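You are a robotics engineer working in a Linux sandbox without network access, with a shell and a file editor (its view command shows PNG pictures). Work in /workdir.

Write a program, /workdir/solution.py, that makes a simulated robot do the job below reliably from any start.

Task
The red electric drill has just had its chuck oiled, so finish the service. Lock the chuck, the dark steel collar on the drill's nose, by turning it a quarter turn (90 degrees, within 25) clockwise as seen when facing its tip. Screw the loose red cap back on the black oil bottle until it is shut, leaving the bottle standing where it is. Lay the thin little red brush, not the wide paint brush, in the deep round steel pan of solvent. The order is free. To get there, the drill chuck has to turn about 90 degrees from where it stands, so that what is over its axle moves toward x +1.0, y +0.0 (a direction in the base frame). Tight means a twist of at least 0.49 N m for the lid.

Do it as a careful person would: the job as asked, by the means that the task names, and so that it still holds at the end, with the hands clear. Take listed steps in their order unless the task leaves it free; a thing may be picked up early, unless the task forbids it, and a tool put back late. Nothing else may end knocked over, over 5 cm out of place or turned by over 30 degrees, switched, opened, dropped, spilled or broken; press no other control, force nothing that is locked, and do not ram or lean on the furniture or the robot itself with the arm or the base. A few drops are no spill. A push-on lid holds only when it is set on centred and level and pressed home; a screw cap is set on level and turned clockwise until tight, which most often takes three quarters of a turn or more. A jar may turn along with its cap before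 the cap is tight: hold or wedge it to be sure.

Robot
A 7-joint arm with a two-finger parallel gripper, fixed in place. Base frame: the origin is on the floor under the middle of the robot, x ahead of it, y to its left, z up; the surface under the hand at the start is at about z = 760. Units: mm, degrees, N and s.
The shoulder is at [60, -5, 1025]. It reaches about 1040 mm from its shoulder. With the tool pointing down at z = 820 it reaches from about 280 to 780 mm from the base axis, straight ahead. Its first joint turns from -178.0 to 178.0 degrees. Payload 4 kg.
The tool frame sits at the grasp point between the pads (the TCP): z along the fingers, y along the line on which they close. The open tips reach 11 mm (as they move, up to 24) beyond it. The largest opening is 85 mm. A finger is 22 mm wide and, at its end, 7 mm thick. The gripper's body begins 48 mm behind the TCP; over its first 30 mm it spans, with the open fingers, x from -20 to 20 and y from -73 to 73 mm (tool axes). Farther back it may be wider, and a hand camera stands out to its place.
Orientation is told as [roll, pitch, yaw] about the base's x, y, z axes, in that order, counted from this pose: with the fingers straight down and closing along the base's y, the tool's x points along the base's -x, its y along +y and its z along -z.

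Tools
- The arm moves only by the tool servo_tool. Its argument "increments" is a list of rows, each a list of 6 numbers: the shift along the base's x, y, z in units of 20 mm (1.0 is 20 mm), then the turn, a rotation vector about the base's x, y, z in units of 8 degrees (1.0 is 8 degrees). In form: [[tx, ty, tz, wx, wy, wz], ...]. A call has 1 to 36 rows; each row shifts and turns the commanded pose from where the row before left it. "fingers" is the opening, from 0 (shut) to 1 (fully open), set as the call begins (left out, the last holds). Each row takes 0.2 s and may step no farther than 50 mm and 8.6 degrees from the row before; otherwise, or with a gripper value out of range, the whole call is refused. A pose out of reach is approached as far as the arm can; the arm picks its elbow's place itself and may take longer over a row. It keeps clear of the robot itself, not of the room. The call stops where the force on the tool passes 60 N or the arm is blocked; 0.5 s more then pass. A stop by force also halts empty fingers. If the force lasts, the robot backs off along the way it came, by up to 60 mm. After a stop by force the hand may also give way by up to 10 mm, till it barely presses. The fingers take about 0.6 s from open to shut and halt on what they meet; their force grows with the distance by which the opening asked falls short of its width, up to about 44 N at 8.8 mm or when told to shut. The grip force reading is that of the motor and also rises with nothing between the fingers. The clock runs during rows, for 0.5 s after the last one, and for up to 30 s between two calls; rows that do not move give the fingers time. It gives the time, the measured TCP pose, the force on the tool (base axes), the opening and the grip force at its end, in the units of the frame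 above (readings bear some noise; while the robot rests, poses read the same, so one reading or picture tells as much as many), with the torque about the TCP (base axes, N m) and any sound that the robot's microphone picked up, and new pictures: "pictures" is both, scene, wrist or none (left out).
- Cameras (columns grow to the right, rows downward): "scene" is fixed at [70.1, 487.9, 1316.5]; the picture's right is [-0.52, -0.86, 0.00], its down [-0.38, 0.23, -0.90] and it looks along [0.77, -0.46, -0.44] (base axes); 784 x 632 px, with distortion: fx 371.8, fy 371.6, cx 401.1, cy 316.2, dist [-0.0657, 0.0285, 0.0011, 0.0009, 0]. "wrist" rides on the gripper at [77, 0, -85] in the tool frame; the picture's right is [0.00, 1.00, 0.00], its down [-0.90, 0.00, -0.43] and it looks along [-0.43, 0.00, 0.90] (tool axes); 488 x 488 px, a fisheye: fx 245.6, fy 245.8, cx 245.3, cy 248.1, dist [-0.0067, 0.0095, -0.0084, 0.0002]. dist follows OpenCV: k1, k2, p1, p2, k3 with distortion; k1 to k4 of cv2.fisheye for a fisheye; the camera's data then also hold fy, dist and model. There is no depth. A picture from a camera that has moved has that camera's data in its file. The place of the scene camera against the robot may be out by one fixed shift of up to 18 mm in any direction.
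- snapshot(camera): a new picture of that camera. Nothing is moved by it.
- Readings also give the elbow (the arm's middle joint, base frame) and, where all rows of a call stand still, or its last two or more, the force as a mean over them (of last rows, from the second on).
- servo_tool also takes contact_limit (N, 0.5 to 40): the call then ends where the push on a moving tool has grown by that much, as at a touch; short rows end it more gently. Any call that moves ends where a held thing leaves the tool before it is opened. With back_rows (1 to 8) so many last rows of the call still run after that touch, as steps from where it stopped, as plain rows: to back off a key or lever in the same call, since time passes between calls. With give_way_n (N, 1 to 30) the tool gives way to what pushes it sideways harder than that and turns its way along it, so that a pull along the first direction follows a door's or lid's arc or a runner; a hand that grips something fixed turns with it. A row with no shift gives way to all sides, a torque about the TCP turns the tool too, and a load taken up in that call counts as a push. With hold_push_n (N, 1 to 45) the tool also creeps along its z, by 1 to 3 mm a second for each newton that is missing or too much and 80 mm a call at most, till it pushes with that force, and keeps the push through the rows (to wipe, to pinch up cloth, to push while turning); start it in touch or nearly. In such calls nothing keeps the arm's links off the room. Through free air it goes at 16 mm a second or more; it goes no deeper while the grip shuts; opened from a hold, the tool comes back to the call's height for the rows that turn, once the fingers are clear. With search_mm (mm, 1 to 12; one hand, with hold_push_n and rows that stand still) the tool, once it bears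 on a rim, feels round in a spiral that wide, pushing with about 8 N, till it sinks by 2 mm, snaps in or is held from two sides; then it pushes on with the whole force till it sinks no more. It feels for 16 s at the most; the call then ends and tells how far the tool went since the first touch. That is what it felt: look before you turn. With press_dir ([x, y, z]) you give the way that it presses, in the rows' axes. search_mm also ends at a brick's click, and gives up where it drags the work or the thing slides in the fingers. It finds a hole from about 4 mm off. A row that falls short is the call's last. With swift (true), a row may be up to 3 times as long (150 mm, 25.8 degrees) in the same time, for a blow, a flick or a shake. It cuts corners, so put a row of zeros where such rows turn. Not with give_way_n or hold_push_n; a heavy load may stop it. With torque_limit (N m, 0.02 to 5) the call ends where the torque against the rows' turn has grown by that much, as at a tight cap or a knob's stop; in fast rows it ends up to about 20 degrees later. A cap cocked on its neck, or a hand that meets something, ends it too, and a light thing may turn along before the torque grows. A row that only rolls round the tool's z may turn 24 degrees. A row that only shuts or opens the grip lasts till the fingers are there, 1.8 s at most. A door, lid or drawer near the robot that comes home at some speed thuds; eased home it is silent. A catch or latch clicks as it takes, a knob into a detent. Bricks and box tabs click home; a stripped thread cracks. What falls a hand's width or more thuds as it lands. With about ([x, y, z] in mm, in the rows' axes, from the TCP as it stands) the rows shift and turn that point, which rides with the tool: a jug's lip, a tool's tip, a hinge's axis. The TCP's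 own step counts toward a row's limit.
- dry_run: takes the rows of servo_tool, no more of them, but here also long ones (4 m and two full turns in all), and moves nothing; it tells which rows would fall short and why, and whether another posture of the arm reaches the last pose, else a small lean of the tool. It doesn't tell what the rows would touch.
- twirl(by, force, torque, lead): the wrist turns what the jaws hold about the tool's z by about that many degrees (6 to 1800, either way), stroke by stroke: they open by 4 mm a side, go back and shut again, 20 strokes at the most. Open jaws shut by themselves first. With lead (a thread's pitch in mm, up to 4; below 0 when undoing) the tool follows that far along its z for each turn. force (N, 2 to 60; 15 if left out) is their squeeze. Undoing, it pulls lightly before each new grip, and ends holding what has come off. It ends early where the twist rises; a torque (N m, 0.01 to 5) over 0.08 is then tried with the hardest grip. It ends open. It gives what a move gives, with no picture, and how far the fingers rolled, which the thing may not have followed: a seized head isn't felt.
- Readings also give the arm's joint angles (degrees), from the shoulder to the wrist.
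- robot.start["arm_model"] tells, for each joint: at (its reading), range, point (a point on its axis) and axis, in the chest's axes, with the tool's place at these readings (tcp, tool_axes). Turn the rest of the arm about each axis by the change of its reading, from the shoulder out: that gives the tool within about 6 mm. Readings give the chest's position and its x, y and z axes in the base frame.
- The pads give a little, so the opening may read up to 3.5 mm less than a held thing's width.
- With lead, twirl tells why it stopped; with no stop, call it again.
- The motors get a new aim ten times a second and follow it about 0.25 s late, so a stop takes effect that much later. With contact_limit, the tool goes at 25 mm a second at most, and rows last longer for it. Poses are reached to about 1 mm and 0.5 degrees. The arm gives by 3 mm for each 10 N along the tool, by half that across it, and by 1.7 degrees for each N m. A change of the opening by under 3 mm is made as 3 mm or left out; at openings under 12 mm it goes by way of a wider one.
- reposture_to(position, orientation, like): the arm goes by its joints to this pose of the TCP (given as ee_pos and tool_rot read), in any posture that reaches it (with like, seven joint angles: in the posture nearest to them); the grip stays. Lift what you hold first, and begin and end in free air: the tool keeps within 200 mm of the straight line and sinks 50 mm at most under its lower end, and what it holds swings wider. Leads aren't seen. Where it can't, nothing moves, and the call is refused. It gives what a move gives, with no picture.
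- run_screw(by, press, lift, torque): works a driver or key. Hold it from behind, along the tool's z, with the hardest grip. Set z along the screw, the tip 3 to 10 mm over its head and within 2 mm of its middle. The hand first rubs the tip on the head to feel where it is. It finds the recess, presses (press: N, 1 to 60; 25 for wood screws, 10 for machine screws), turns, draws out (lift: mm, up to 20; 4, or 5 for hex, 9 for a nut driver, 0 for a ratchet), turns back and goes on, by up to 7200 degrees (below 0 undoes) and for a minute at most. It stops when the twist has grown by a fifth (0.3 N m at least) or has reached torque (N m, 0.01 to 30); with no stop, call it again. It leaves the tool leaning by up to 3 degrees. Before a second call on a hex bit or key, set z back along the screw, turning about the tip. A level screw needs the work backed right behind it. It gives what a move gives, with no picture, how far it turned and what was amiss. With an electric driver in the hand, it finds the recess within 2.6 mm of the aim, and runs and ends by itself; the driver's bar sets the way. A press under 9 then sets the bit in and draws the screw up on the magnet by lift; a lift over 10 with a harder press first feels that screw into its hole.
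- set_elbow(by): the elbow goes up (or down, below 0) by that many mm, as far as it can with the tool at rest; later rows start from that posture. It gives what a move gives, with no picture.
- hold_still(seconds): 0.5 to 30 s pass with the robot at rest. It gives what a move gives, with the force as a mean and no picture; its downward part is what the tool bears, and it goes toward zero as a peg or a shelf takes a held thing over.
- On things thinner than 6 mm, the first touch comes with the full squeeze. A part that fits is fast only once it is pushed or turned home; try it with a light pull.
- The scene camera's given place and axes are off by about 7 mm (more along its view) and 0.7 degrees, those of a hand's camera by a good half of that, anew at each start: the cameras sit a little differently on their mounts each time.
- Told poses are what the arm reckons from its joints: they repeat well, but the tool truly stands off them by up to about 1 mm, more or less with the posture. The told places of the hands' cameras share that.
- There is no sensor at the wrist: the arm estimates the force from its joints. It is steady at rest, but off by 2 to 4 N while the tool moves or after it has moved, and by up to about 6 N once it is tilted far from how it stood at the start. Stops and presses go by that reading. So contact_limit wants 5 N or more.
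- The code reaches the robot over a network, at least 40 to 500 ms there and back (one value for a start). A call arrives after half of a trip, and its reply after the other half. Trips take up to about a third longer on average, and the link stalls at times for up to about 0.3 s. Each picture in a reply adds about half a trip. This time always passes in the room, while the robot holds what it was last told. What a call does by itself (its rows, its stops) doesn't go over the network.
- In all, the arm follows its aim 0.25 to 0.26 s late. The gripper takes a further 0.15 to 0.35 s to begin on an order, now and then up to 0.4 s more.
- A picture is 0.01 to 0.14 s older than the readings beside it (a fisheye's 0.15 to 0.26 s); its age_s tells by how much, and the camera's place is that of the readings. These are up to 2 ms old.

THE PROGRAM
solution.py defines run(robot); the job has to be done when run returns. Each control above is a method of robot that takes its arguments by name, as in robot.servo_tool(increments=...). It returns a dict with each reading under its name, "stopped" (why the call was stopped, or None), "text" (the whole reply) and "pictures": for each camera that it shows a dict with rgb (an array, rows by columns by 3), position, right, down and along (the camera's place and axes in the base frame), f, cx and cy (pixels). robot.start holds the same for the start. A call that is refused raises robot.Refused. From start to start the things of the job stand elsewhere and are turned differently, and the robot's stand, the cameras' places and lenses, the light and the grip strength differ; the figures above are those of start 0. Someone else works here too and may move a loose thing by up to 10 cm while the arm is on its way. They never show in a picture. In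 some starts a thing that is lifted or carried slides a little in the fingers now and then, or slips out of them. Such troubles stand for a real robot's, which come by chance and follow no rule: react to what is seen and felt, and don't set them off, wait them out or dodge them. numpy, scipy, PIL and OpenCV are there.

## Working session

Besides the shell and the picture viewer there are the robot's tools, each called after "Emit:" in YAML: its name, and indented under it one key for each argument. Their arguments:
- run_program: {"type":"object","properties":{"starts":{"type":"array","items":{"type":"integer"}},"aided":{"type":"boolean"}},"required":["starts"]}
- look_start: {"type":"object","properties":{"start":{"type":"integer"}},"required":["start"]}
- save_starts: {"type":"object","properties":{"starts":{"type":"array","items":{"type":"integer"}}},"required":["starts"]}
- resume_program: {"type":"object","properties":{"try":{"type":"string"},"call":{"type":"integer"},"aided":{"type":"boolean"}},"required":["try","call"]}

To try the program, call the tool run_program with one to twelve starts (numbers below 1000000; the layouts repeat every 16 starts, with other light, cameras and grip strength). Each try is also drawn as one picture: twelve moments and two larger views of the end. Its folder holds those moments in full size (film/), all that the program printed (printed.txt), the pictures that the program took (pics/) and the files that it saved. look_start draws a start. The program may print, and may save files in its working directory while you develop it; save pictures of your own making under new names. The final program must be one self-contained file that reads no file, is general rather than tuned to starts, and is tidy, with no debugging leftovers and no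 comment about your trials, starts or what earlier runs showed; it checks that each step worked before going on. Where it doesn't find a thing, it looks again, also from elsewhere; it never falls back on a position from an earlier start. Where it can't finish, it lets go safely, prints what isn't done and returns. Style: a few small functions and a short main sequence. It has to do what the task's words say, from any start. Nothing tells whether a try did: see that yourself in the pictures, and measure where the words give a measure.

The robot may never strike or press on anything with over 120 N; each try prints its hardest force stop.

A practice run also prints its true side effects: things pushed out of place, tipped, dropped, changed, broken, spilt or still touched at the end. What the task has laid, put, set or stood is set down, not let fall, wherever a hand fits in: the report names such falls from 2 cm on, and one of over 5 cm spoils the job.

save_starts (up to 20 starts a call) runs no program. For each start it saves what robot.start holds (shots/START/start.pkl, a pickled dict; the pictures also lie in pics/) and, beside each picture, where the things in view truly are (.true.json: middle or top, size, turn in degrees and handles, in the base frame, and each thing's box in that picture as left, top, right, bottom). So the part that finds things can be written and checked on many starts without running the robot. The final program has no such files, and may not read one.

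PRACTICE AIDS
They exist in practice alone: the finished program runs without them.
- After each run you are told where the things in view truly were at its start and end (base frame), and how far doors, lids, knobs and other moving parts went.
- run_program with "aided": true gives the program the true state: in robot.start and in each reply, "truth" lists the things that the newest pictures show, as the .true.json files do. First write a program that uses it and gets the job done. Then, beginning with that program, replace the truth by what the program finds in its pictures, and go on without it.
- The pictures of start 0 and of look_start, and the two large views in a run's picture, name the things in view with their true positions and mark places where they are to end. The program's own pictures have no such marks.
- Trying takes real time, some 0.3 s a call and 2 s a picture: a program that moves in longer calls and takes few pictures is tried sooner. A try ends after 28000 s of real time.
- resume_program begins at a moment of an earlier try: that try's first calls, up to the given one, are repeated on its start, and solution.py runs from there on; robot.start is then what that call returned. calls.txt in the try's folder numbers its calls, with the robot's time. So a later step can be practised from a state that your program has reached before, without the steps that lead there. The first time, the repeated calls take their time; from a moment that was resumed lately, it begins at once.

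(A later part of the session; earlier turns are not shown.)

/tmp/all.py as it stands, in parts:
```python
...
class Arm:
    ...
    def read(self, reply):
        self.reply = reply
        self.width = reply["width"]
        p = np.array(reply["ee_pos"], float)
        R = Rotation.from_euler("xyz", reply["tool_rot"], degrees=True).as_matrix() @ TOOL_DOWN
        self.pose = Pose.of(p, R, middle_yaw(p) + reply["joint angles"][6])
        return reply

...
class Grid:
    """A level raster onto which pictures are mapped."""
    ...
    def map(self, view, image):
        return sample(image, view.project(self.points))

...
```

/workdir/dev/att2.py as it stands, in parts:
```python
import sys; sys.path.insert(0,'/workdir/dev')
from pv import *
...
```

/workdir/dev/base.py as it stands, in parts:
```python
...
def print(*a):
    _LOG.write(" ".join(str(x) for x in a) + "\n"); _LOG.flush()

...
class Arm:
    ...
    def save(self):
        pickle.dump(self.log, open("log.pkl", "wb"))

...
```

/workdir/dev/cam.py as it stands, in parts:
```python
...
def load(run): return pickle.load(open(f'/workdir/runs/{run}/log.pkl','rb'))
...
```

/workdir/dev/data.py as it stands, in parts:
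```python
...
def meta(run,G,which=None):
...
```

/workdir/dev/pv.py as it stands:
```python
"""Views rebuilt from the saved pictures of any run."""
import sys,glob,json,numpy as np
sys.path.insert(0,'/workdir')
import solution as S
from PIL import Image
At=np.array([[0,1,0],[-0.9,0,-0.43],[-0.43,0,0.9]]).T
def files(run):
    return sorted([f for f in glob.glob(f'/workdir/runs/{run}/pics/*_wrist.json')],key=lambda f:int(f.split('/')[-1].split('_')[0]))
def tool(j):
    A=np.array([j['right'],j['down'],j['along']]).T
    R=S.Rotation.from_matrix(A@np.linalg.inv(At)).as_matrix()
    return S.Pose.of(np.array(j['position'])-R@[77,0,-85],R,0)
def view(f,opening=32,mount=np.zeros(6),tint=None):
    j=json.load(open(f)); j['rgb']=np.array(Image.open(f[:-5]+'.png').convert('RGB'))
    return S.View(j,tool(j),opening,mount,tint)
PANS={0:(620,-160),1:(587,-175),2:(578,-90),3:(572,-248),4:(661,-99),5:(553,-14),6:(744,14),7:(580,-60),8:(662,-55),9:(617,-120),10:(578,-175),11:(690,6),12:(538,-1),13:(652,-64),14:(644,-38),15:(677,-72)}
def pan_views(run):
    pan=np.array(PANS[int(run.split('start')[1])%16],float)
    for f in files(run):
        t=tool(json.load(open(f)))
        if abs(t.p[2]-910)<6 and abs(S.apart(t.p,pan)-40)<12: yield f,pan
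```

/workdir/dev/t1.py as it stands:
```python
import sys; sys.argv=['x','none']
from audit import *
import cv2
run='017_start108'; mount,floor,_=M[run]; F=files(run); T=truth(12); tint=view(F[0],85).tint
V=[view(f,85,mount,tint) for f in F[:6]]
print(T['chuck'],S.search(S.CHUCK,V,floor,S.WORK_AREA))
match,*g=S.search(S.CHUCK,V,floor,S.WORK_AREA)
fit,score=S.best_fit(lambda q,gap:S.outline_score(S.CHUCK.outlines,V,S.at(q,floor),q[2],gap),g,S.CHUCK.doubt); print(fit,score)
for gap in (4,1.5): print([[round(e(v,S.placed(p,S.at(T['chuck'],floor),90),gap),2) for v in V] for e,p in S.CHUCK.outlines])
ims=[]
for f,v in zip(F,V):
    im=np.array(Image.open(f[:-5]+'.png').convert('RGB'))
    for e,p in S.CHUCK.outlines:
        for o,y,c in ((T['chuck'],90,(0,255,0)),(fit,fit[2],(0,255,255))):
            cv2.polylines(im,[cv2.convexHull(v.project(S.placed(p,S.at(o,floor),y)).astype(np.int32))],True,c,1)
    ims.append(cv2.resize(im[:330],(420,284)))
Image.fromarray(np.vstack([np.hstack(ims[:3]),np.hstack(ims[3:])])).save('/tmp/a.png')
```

```bash
cd /workdir && grep -o "^ *[0-9.]*\|chuck\[[^ ]* [^ ]* [^ ]*" runs/026_start1/log.txt | paste -s | grep -o "[0-9.]*	chuck\[[^	]*" | awk -F/ '$2!=l{print; l=$2}'; echo; awk '/# dropped/{p=1} p' runs/026_start4/log.txt | grep -v "locate [bcp][oaha]\| pic " | cut -c1-215 | grep -B7 -A3 "TROUBLE" | sed -n 5,62p
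```

```text
205.6	chuck[646, 383, 793]/-56.8
299.5	chuck[646, 383, 793]/-56.7
757.5	chuck[646, 387, 793]/-139.3
824.8	chuck[645, 386, 793]/-168.6

 449.3   [270] 17  p [521.5, 120.1, 1099.6] [-0.3, 0.1, -14.8] F [0.9, 0.4, -0.7] Tz -0.04 w 14.0 g 0.0 j7 139.3  
--
 498.6 locate brush 1 [662.8  64.2  31.2] 0.76 0.47
 498.6 brush grip [645.7  53.8 783.2] 211 0 -18
 502.4   [295] 11  p [643.3, 56.7, 851.4] [0.6, -1.0, -148.5] F [-1.0, -3.9, 0.8] Tz -0.03 w 32.1 g 0.0 j7 29.5  
 506.3   [296] 26 {'contact_limit': 6} p [645.2, 56.4, 815.0] [0.6, -0.3, -148.4] F [0.9, -1.9, 1.1] Tz -0.1 w 32.1 g 0.1 j7 29.9 stopped in row 15: the force on the tool changed by as much as was ask 
 507.3   [297] 1  p [644.6, 56.0, 818.5] [0.4, -0.4, -148.5] F [-0.6, -0.1, -2.0] Tz -0.12 w 32.1 g 0.1 j7 30.0  
 508.7   [298] 15 {'contact_limit': 6} p [644.9, 56.4, 815.0] [0.5, -0.4, -148.4] F [-0.4, -1.1, 1.3] Tz -0.05 w 32.1 g 0.1 j7 29.9 stopped in row 3: the force on the tool changed by as much as was aske 
 509.7   [299] 1  p [644.8, 56.1, 818.7] [0.5, -0.4, -148.5] F [2.0, -0.6, -0.9] Tz -0.1 w 32.1 g 0.0 j7 30.0  
 509.7 TROUBLE something is in the way of the brush
 511.1   [300] 1 {'fingers': 0.54} p [644.8, 56.0, 817.4] [0.4, -0.3, -148.9] F [1.6, -1.4, -0.8] Tz -0.08 w 45.9 g 0.1 j7 29.6  
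 512.2   [301] 2  p [644.2, 56.6, 867.8] [0.5, -0.3, -148.9] F [2.4, -2.6, -1.1] Tz -0.06 w 45.9 g 0.1 j7 29.1  
 517.6   [302] 23  p [520.3, 118.7, 1099.9] [-0.2, -0.2, -14.7] F [2.0, 0.3, -1.7] Tz 0.04 w 45.9 g 0.0 j7 143.5  
--
 542.5   [318] 1  p [519.2, 220.5, 1099.6] [0.2, 20.1, 89.9] F [1.8, -2.8, 0.0] Tz -0.19 w 45.9 g 0.1 j7 -107.5  
 542.5 locate brush 6 [663.6  64.5  31.4] 0.67 0.34
 555.4   [320] 15  p [669.3, -60.0, 911.0] [-0.2, 0.0, 80.5] F [0.3, -1.0, 0.2] Tz -0.03 w 45.9 g 0.0 j7 -78.1  
 556.4   [321] 1  p [669.0, -60.3, 911.2] [-0.2, 0.1, 80.5] F [0.5, -0.7, -0.1] Tz -0.01 w 45.9 g 0.0 j7 -78.1  
 556.4 locate brush 1 [710.9 -85.9  61.7] 0.0 0.01
 559.1   [323] 1 {'fingers': 0.38} p [669.0, -60.3, 911.2] [-0.2, 0.1, 80.5] F [0.4, -0.7, -0.1] Tz -0.01 w 32.1 g 0.0 j7 -78.1  
 565.3   [324] 26  p [663.3, 64.1, 902.2] [-0.4, -0.3, -148.4] F [1.0, -2.0, 0.9] Tz -0.1 w 32.1 g 0.0 j7 31.1 stopped in row 26: the force on the tool passed its limit at 60 N (the 
 565.3 TROUBLE a move was cut short: stopped in row 26: the force on the tool passed its limit at 60 N (the readings are from after the stop); the commanded pose is now the measured one
 566.7   [325] 1 {'fingers': 0.54} p [663.7, 63.8, 903.5] [-0.5, -0.2, -148.4] F [-0.3, -4.5, 0.9] Tz -0.1 w 45.6 g 0.1 j7 31.2  
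 567.8   [326] 2  p [663.1, 63.8, 952.3] [-0.3, -0.4, -148.4] F [2.8, -1.8, 0.0] Tz -0.03 w 45.9 g 0.1 j7 30.4  
 572.8   [327] 21  p [520.4, 119.7, 1099.7] [0.2, -0.1, -15.1] F [2.0, -0.3, -0.6] Tz -0.01 w 45.9 g 0.1 j7 144.8  
--
 621.6 locate brush 1 [662.7  64.1  31.1] 0.76 0.47
 621.6 brush grip [619.9  38.3 783.2] 211 30 -21
 625.6   [352] 12  p [619.1, 40.0, 854.5] [0.3, -0.4, -148.8] F [1.0, -2.0, -0.2] Tz 0.0 w 32.1 g 0.1 j7 35.7  
 627.0   [353] 27 {'contact_limit': 6} p [619.0, 40.0, 853.0] [0.4, -0.4, -148.8] F [0.5, -3.2, 0.6] Tz -0.05 w 32.1 g 0.0 j7 35.7 stopped in row 3: the force on the tool changed by as much as was aske 
 628.0   [354] 1  p [619.1, 39.8, 856.5] [0.4, -0.3, -148.8] F [1.4, -1.7, 0.3] Tz -0.02 w 32.1 g 0.1 j7 35.7  
 629.6   [355] 28 {'contact_limit': 6} p [619.3, 40.0, 853.1] [0.4, -0.4, -148.8] F [-2.4, -1.2, -0.5] Tz -0.03 w 32.1 g 0.0 j7 35.6 stopped in row 4: the force on the tool changed by as much as was aske 
 630.5   [356] 1  p [619.0, 39.7, 855.9] [0.4, -0.3, -148.8] F [0.6, 0.3, -0.3] Tz 0.03 w 32.1 g 0.0 j7 35.6  
 630.5 TROUBLE something is in the way of the brush
 631.9   [357] 1 {'fingers': 0.54} p [619.1, 40.1, 856.8] [0.4, -0.3, -148.8] F [1.1, 0.1, 0.5] Tz -0.11 w 45.9 g 0.0 j7 35.6  
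 633.1   [358] 2  p [619.2, 39.3, 905.7] [0.4, -0.3, -148.8] F [0.9, -1.0, 0.5] Tz -0.08 w 45.9 g 0.0 j7 34.7  
 638.3   [359] 22  p [520.2, 119.7, 1099.8] [0.0, -0.3, -15.0] F [1.0, -2.0, -1.8] Tz -0.05 w 45.9 g 0.1 j7 145.7  
--
 687.0 locate brush 1 [662.7  63.8  30.9] 0.76 0.48
 687.0 brush grip [667.   66.4 783.2] 211 -25 -26
 690.8   [384] 11  p [666.1, 67.4, 856.3] [0.0, -0.1, -149.0] F [1.2, -2.0, -0.2] Tz -0.08 w 32.1 g 0.1 j7 32.8  
 692.6   [385] 28 {'contact_limit': 6} p [666.4, 66.7, 848.6] [0.1, -0.2, -149.0] F [1.0, -2.3, 0.2] Tz -0.11 w 32.1 g 0.1 j7 32.9 stopped in row 5: the force on the tool changed by as much as was aske 
 693.5   [386] 1  p [665.7, 67.2, 852.2] [0.2, -0.2, -149.0] F [1.1, -1.3, -1.2] Tz -0.1 w 32.1 g 0.1 j7 32.7  
 695.2   [387] 26 {'contact_limit': 6} p [666.2, 66.7, 845.7] [0.1, -0.1, -149.0] F [0.3, -2.6, -0.3] Tz -0.11 w 32.1 g 0.0 j7 32.8 stopped in row 5: the force on the tool changed by as much as was aske 
 696.2   [388] 1  p [666.7, 67.5, 849.0] [0.2, -0.1, -149.0] F [2.0, -2.1, -1.5] Tz -0.09 w 32.1 g 0.1 j7 32.6  
 696.2 TROUBLE something is in the way of the brush
 697.6   [389] 1 {'fingers': 0.54} p [666.3, 67.1, 849.4] [0.1, -0.1, -149.1] F [1.9, -2.5, 0.1] Tz -0.12 w 45.9 g 0.0 j7 32.7  
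 698.7   [390] 2  p [665.9, 67.5, 898.9] [0.2, -0.1, -149.0] F [0.7, -1.2, -0.6] Tz -0.1 w 45.9 g 0.1 j7 31.8  
 703.9   [391] 22  p [520.1, 120.2, 1099.5] [0.2, -0.2, -15.3] F [1.2, -0.2, -0.8] Tz -0.17 w 45.9 g 0.2 j7 145.8  
```

```bash
cd /workdir && grep -H "brush grip" runs/01[0-9]*/log.txt runs/026*/log.txt | sed 's/runs.//; s/.log.txt: *[0-9.]*//' | awk '{print $NF, $0}' | sort -n | head -24; ls shots | wc -l; python3 - <<'EOF'
import json,glob,numpy as np
L={}
for d in sorted(glob.glob('/workdir/shots/*'),key=lambda s:int(s.split('/')[-1])):
    n=int(d.split('/')[-1])
    for f in glob.glob(d+'/pics/*.true.json')+glob.glob(d+'/*.true.json'):
        J=json.load(open(f)); J=J if isinstance(J,list) else J.get('things',J)
        for t in J: L.setdefault(n%16,{})[t['name']]=t
for k in sorted(L):
    print(k,*['%s %s/%s'%(n.split()[-1],[int(c) for c in L[k][n]['centre'][:2]],L[k][n].get('yaw')) for n in ('drill chuck','lid','motor oil bottle','small grease brush','parts wash pan') if n in L[k]])
print(sorted({n for k in L for n in L[k]}))
EOF
```

```text
-26 026_start4 brush grip [667.   66.4 783.2] 211 -25 -26
-21 026_start4 brush grip [619.9  38.3 783.2] 211 30 -21
-18 026_start4 brush grip [645.7  53.8 783.2] 211 0 -18
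-13 016_start29 brush grip [489.  -61.6 783.8] 122 -65 -13
-11 015_start29 brush grip [493.4 -35.4 784.1] 122 -11
-10 015_start29 brush grip [493.3 -35.2 784.1] 122 -10
-10 016_start29 brush grip [486.9 -61.2 783.8] 122 -65 -10
12 014_start5 brush grip [360.6 320.7 781.3] 348 12
13 015_start21 brush grip [361.1 320.4 782.8] 347 13
24 015_start29 brush grip [453.8  -6.4 784.1] 122 24
31 015_start19 brush grip [626.   47.7 783.8] 192 31
32 014_start3 brush grip [624.9  48.9 782.2] 192 32
33 026_start3 brush grip [625.3  48.6 781.6] 192 0 33
35 026_start2 brush grip [446.9 219.1 784.1] 76 -65 35
38 026_start2 brush grip [452.  238.6 784.1] 76 -45 38
40 026_start2 brush grip [456.9 257.6 784.1] 76 -25 40
42 016_start19 brush grip [689.8  61.5 783.9] 192 -65 42
43 014_start9 brush grip [487.3 324.3 782.9] 8 43
49 016_start18 brush grip [408.7 143.4 783.2] 77 -65 49
52 014_start2 brush grip [424.6 206.2 784. ] 77 52
52 015_start31 brush grip [470.1 212.2 782.9] 315 52
53 015_start18 brush grip [423.5 206.7 783.2] 77 53
53 026_start2 brush grip [422.6 206.8 784.1] 77 0 53
54 011_start14 brush grip [ 412.7 -115.6  782.8] 311 54
16
0 chuck [650, 381]/None bottle [647, 230]/16.0 brush [392, 156]/169.0 pan [620, -160]/-24.0
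1 chuck [650, 381]/None lid [420, 380]/-90.0 bottle [615, 203]/-27.0 brush [403, 273]/-178.0 pan [587, -175]/-27.0
2 chuck [600, 331]/None bottle [570, 171]/-112.0 brush [423, 207]/77.0 pan [578, -90]/-13.0
3 chuck [650, 331]/None bottle [602, 206]/85.0 brush [626, 49]/-168.0 pan [572, -248]/174.0
4 chuck [700, 331]/None lid [470, 330]/-90.0 bottle [638, 149]/-73.0 brush [429, 183]/-133.0 pan [661, -99]/159.0
5 chuck [600, 381]/None bottle [627, 270]/-10.0 brush [360, 319]/-13.0 pan [553, -14]/-75.0
6 chuck [650, 331]/None lid [420, 330]/-90.0 bottle [562, 226]/-71.0 brush [358, -168]/-73.0 pan [744, 14]/-179.0
7 chuck [600, 381]/None bottle [664, 208]/-174.0 brush [362, 248]/72.0 pan [580, -60]/-38.0
8 chuck [650, 381]/None bottle [640, 196]/160.0 brush [387, 119]/31.0 pan [662, -55]/84.0
9 chuck [700, 431]/None bottle [622, 201]/-99.0 brush [489, 324]/8.0 pan [617, -120]/-148.0
10 chuck [600, 331]/None bottle [568, 171]/-133.0 brush [389, 205]/-73.0 pan [578, -175]/-33.0
11 chuck [600, 381]/None bottle [569, 182]/168.0 brush [447, -15]/-112.0 pan [690, 6]/2.0
12 chuck [600, 431]/None bottle [595, 318]/150.0 brush [378, 249]/98.0 pan [538, -1]/-113.0
13 chuck [650, 381]/None bottle [611, 219]/30.0 brush [453, -5]/122.0 pan [652, -64]/100.0
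14 chuck [650, 331]/None bottle [604, 220]/67.0 brush [413, -117]/-49.0 pan [644, -38]/-159.0
15 chuck [700, 381]/None lid [470, 380]/-90.0 bottle [647, 182]/169.0 brush [471, 212]/-45.0 pan [677, -72]/-170.0
['drill chuck', 'lid', 'motor oil bottle', 'parts wash pan', 'small grease brush']
```

```bash
cd /workdir && cat runs/016_start29/printed.txt runs/015_start29/printed.txt; awk '/brush grip/{p=1} p' runs/016_start29/log.txt | grep -v "locate [bcp][oaha]" | cut -c1-215 | grep -A9 "brush grip"; grep -o "brush\[[^ ]* [^ ]* [^ ]*" runs/015_start29/log.txt | uniq | head; for r in runs/01[0-6]*/log.txt; do python3 - "$r" <<'EOF'
import re,sys,numpy as np
s=open(sys.argv[1]).read()
for n in ('brush','lid','bottle','pan','chuck'):
    P=[(float(t),np.array([int(a),int(b),int(c)])) for t,a,b,c in re.findall(r'^ *([\d.]+) .*?'+n+r'\[(\d+), (-?\d+), (\d+)\]',s,re.M)]
    for (t0,a),(t1,b) in zip(P,P[1:]):
        if abs(a[2]-b[2])<2 and np.linalg.norm(a-b)>25 and (n!='lid' or a[2]<780): print(sys.argv[1][5:16],n,t0,t1,a,b,round(np.linalg.norm(a-b)))
EOF
done
```

```text
soak_brush: something is in the way of the brush
The service is finished.
soak_brush: something is in the way of the brush
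soak_brush: something is in the way of the brush
The service is finished.
 334.7 brush grip [489.  -61.6 783.8] 122 -65 -13
 336.7   [230] 4  p [489.4, -61.9, 860.3] [0.3, 0.1, -57.4] F [-0.7, 1.5, 1.0] Tz 0.03 w 32.4 g 0.0 j7 120.5  
 341.7   [231] 29 {'contact_limit': 6} p [488.5, -60.4, 803.8] [0.1, -0.2, -57.6] F [-0.6, 1.2, -0.5] Tz -0.05 w 32.4 g 0.1 j7 117.5 stopped in row 22: the force on the tool changed by as much as was ask 
 342.5   [232] 1  p [489.2, -61.8, 807.3] [-0.3, 0.1, -57.6] F [-1.4, -0.3, 0.9] Tz 0.04 w 32.4 g 0.0 j7 117.9  
 343.7   [233] 11 {'contact_limit': 6} p [489.7, -61.5, 806.0] [-0.2, 0.1, -57.6] F [-0.6, 0.8, 0.9] Tz -0.03 w 32.4 g 0.1 j7 117.7 stopped in row 3: the force on the tool changed by as much as was aske 
 344.6   [234] 1  p [489.2, -61.4, 808.0] [-0.2, 0.2, -57.6] F [-1.5, 1.1, 0.7] Tz -0.05 w 32.4 g 0.0 j7 117.8  
 344.6 TROUBLE something is in the way of the brush
 345.8   [235] 1 {'fingers': 0.55} p [487.5, -61.2, 807.5] [-0.3, 0.2, -57.5] F [-3.5, 0.5, 0.5] Tz -0.03 w 46.1 g 0.0 j7 117.9  
 346.8   [236] 2  p [489.7, -61.0, 858.7] [-0.2, 0.1, -57.6] F [-0.2, -0.9, 0.3] Tz -0.24 w 46.4 g 0.0 j7 119.4  
 349.5   [237] 10  p [519.5, 119.1, 1100.0] [-0.2, -0.3, -15.1] F [0.7, 0.1, -0.5] Tz 0.02 w 46.4 g 0.0 j7 139.4  
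--
 386.6 brush grip [486.9 -61.2 783.8] 122 -65 -10
 388.6   [262] 4  p [486.3, -61.7, 859.7] [0.4, -0.1, 122.8] F [-0.4, 1.6, 0.9] Tz -0.12 w 32.4 g 0.1 j7 -34.3  
 394.8   [263] 28 {'contact_limit': 6} p [486.4, -60.7, 783.3] [-0.4, 0.1, 122.5] F [-1.2, -0.4, 0.1] Tz 0.02 w 32.4 g 0.1 j7 -30.1 stopped in row 28: the force on the tool changed by as much as was ask 
 395.6   [264] 1  p [486.6, -61.5, 785.6] [-0.4, 0.1, 122.5] F [-1.8, 0.0, 0.0] Tz -0.02 w 32.4 g 0.0 j7 -30.1  
 397.0   [265] 1 {'fingers': 0.0} p [486.5, -61.4, 785.6] [-0.4, 0.1, 122.5] F [-1.6, 0.0, -0.1] Tz -0.03 w 10.1 g 27.2 j7 -30.1  
 399.7   [266] 10  p [638.4, -29.2, 911.0] [0.3, 0.1, 113.8] F [-0.8, -0.1, 0.5] Tz -0.1 w 10.1 g 27.0 j7 -51.4  
 400.5   [267] 1  p [638.2, -29.3, 911.0] [0.3, 0.2, 113.8] F [-0.8, -0.1, 0.4] Tz -0.1 w 10.1 g 26.8 j7 -51.4  
 400.5   [268] pic 56 bottle[616, 216, 871]/29.0 lid[616, 216, 976]/-27.0 chuck[649, 380, 793]/-91.0 brush[612, 31, 890]/114.0 pan[656, -65, 798]/100.0
 402.9   [269] 6  p [681.9, -126.7, 869.9] [-0.1, -0.1, 113.4] F [0.4, 0.2, -0.1] Tz 0.01 w 10.1 g 26.5 j7 -44.4  
 409.4   [270] 30 {'contact_limit': 6} p [681.6, -126.5, 789.7] [-0.1, -0.2, 113.4] F [0.0, 2.3, 2.2] Tz -0.03 w 10.1 g 26.8 j7 -43.1 stopped in row 29: the force on the tool changed by as much as was ask 
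brush[453, -5, 765]/122.0
brush[494, -34, 765]/123.0
brush[638, -29, 891]/114.0
brush[655, -67, 769]/114.0
014_start6/ brush 346.2 363.1 [ 358 -168  765] [ 411 -212  765] 69
015_start23 brush 83.6 110.1 [362 248 765] [343 155 765] 95
015_start29 brush 337.6 356.0 [453  -5 765] [494 -34 765] 50
```

```bash
cd /workdir && cat > dev/overhead.py <<'EOF'
import sys; sys.path.insert(0,'/workdir/dev')
from pv import *
import cv2
runs={}
for r in sorted(glob.glob('/workdir/runs/0[12][017]_start*')):
    n=r.split('/')[-1]
    if n[:3] in ('017','020','021'): runs[int(n.split('start')[1])%16]=n
tiles=[]
for k in sorted(runs):
    F=files(runs[k]); g=S.Grid((250,-450),(950,700),2.8,760.)
    tot=0;w=1e-6
    for f in F[1:7]:
        v=view(f,85,np.array([0,0,5.,0,0,0])); st=((v.eye[2]-760)/np.linalg.norm(g.points-v.eye,axis=2))**8*g.map(v,v.free)
        tot=tot+g.map(v,v.colour)*st[...,None]; w=w+st
    im=np.clip(tot/w[...,None]*130,0,255).astype(np.uint8).copy()
    c=lambda x,y:(int((x-250)/2.8),int((y+450)/2.8))
    cv2.rectangle(im,c(380,-150),c(500,400),(0,255,0),1)
    im=np.ascontiguousarray(im.transpose(1,0,2)[::-1,::-1]); cv2.putText(im,str(k),(4,16),0,0.6,(255,255,0),2); tiles.append(im)
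Image.fromarray(np.vstack([np.hstack(tiles[i:i+4]) for i in range(0,16,4)])).save('/tmp/o.png')
EOF
python3 dev/overhead.py
```

```text
(no output)
```

View /tmp/o.png

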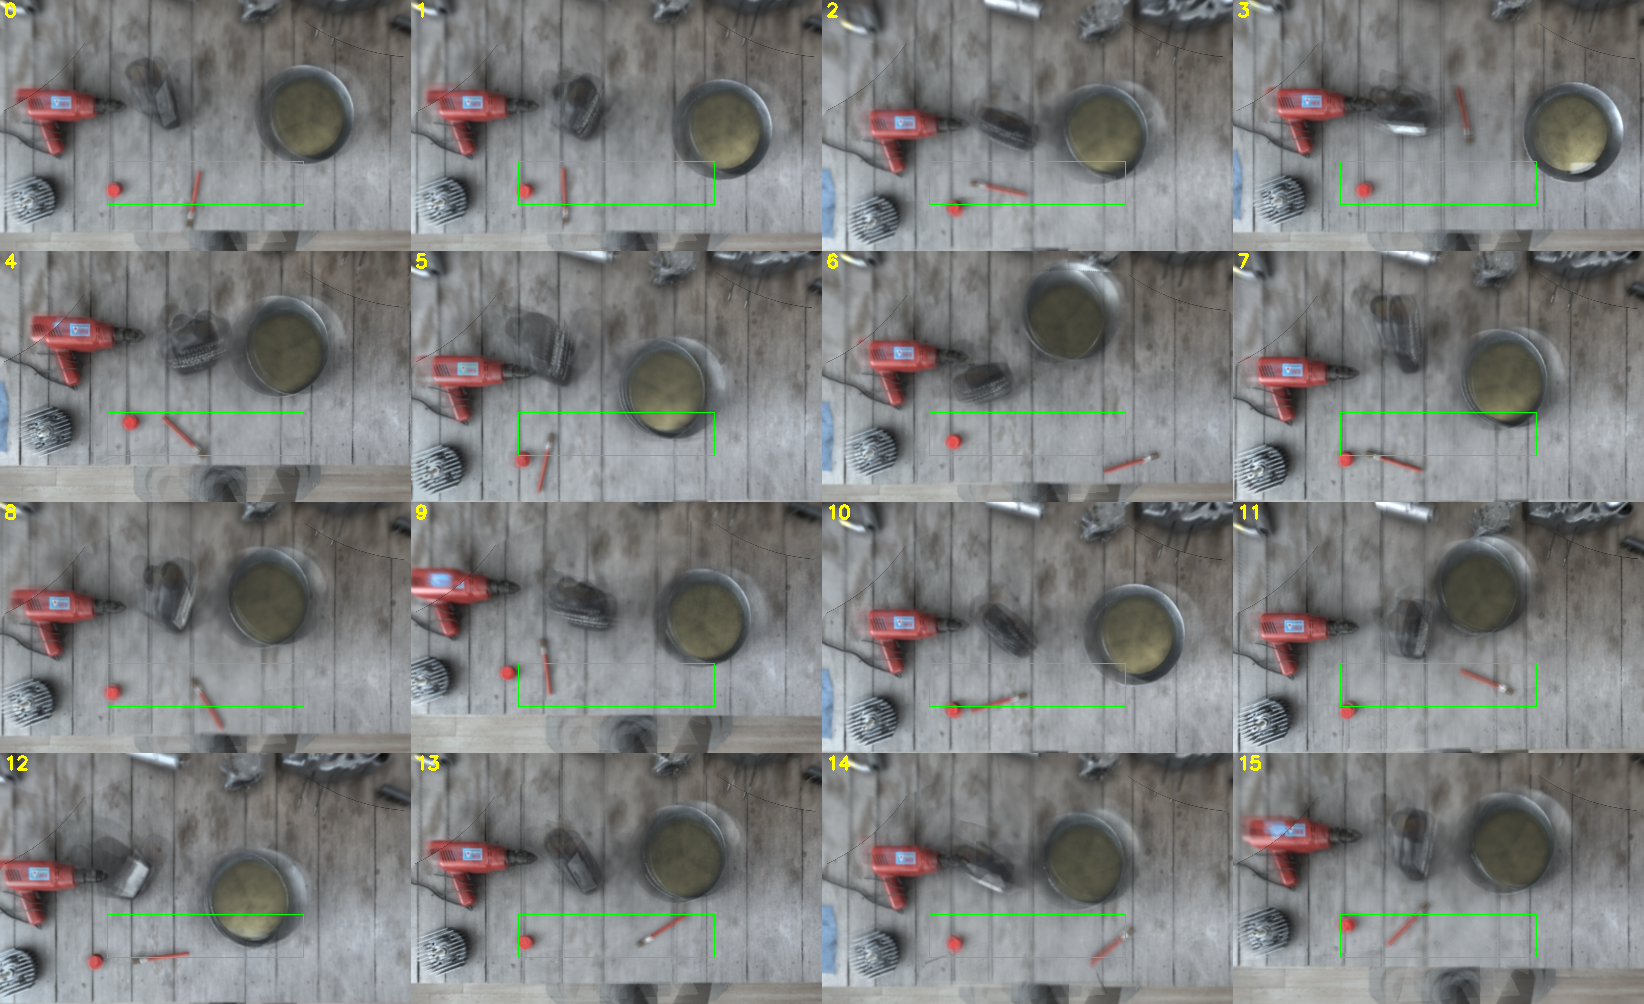

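```bash
cd /workdir && python3 - <<'EOF'
import pickle,glob,numpy as np
for f in sorted(glob.glob('runs/01[456]*/meta.pkl'))+['runs/026_start0/meta.pkl']:
    m=pickle.load(open(f,'rb'))
    J=np.array([x['reply']['joint angles'] for x in m]); E=np.array([x['reply']['elbow'] for x in m])
    print(f[5:16],'j1',J[:,0].min(),J[:,0].max(),'j3',J[:,2].min(),J[:,2].max(),'j5',J[:,4].min(),J[:,4].max(),'j6',J[:,5].max(),'j7',J[:,6].min(),J[:,6].max(),'elbow z',E[:,2].min())
print([ (j['range']) for j in pickle.load(open(glob.glob('shots/0/start.pkl')[0],'rb'))['arm_model']['joints']])
EOF
```

```text
014_start0/ j1 -21.4 56.4 j3 -19.6 56.4 j5 -39.6 11.1 j6 106.1 j7 -143.3 149.9 elbow z 1261.0
014_start12 j1 -6.6 61.2 j3 -12.7 56.2 j5 -38.3 15.2 j6 106.1 j7 -143.0 149.9 elbow z 1262.1
014_start14 j1 -32.0 56.1 j3 -19.8 55.2 j5 -35.7 19.7 j6 106.2 j7 -139.0 149.9 elbow z 1285.0
014_start2/ j1 -18.2 56.4 j3 -23.0 56.0 j5 -33.3 24.8 j6 106.3 j7 -137.3 150.2 elbow z 1330.0
014_start3/ j1 -30.7 56.7 j3 -21.6 56.4 j5 -35.8 21.9 j6 106.0 j7 -138.5 150.0 elbow z 1294.2
014_start5/ j1 -12.2 67.4 j3 -24.3 55.6 j5 -38.8 14.7 j6 105.9 j7 -141.6 150.2 elbow z 1259.2
014_start6/ j1 -40.5 56.2 j3 -38.1 55.5 j5 -33.2 22.1 j6 106.1 j7 -136.7 150.0 elbow z 1218.9
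014_start9/ j1 -18.1 56.1 j3 -18.7 54.9 j5 -37.6 21.6 j6 106.2 j7 -140.5 150.2 elbow z 1271.1
015_start16 j1 -23.2 56.3 j3 -23.3 55.2 j5 -38.9 12.3 j6 105.9 j7 -140.5 150.1 elbow z 1257.0
015_start18 j1 -19.0 56.3 j3 -24.2 55.6 j5 -32.8 25.9 j6 106.2 j7 -138.5 150.1 elbow z 1330.9
015_start19 j1 -33.1 56.1 j3 -22.6 55.4 j5 -36.8 20.7 j6 106.2 j7 -134.5 150.5 elbow z 1291.9
015_start20 j1 -14.4 56.4 j3 -16.1 55.9 j5 -37.6 15.4 j6 105.8 j7 -140.4 150.3 elbow z 1287.2
015_start21 j1 -14.1 67.9 j3 -28.0 54.9 j5 -38.4 17.1 j6 106.2 j7 -142.9 150.4 elbow z 1261.1
015_start22 j1 -38.2 56.1 j3 -21.6 55.2 j5 -33.6 21.0 j6 106.1 j7 -139.2 149.8 elbow z 1200.0
015_start23 j1 -14.5 66.6 j3 -11.4 54.3 j5 -40.0 11.0 j6 105.1 j7 -135.1 151.5 elbow z 1257.0
015_start24 j1 -12.7 56.7 j3 -18.6 55.7 j5 -38.3 15.9 j6 105.5 j7 -129.4 149.5 elbow z 1276.0
015_start26 j1 -27.6 56.8 j3 -24.3 56.0 j5 -33.0 14.2 j6 106.0 j7 -133.6 149.1 elbow z 1330.0
015_start27 j1 -6.3 56.5 j3 -23.4 55.9 j5 -33.1 24.2 j6 105.9 j7 -138.5 150.2 elbow z 1292.1
015_start29 j1 -27.2 56.6 j3 -31.5 56.2 j5 -36.7 18.1 j6 105.8 j7 -136.8 150.5 elbow z 1292.8
015_start31 j1 -13.7 56.2 j3 -18.1 55.2 j5 -37.9 13.6 j6 106.1 j7 -142.5 150.2 elbow z 1261.0
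016_start18 j1 -17.5 56.6 j3 -23.5 56.2 j5 -33.3 25.2 j6 105.6 j7 -140.9 150.3 elbow z 1331.1
016_start19 j1 -32.3 55.9 j3 -20.8 55.8 j5 -35.6 20.6 j6 106.8 j7 -139.2 150.5 elbow z 1294.0
016_start21 j1 -14.8 68.5 j3 -24.4 55.8 j5 -38.8 14.7 j6 105.9 j7 -142.9 150.0 elbow z 1260.1
016_start29 j1 -27.9 56.2 j3 -32.8 55.2 j5 -36.0 19.1 j6 105.8 j7 -141.4 150.5 elbow z 1294.1
026_start0/ j1 -22.9 56.7 j3 -24.3 56.7 j5 -39.7 16.3 j6 105.8 j7 -144.3 149.8 elbow z 1260.8Traceback (most recent call last):
  File "<stdin>", line 6, in <module>
KeyError: 'joints'
```

```bash
cd /workdir && grep -h "top True" runs/01[456]*/log.txt runs/026*/log.txt | tr -d '[]' | awk '{print $6, $7}' | sort -n | awk '{a[NR]=$0} END{print NR; print a[1]; print a[2]; print a[int(NR/2)]; print a[NR-1]; print a[NR]}'; sed -n '/^def find_bottle/,/^def tip_cap/p' dev/tasks.py | head -5; grep -n "CHUCK\b" dev/*.py | grep -v "final_\|x[0-9]\|audit\|^dev/e[0-9]\|t1.py" | cut -c1-170
```

```text
76
962.4 0.4
962.7 0.42
965.5 0.4
968.6 0.45
968.8 0.46
def find_bottle(bench):
    """Look at the bottle from four sides; tell the middle of its top and whether the cap is on it."""
    for _ in range(3):
        expected, views = bench.where(BOTTLE), []
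        middle = middle_yaw(expected.p)
dev/find.py:52:CHUCK = Kind(
dev/find.py:60:KINDS = [BOTTLE, CAP, CHUCK, PAN, BRUSH]
dev/tasks.py:37:    yaw = bench.roomiest(reachable or options, opening, [BOTTLE, CHUCK, PAN, BRUSH])[0].yaw
dev/tasks.py:70:    return bench.roomiest(options, CAP_OPENING, [BOTTLE, CHUCK, PAN, BRUSH])
dev/tasks.py:230:        room = bench.clearance(poses + way, CHUCK_OPENING, [BOTTLE, CHUCK, PAN])
dev/tasks.py:246:    place, _ = bench.look_at(CHUCK, vantage)
dev/tasks.py:262:        bench.clasp(CHUCK, 36)
dev/tasks.py:273:    if apart(bench.spot(CHUCK, [bench.view()]).p, place.p) > 10:
dev/tasks.py:283:    return bench.roomiest(options, 30, [BOTTLE, CHUCK])[0]
dev/tasks.py:297:    arm, opening, others = bench.arm, 32, [BOTTLE, CHUCK, PAN, CAP]
```

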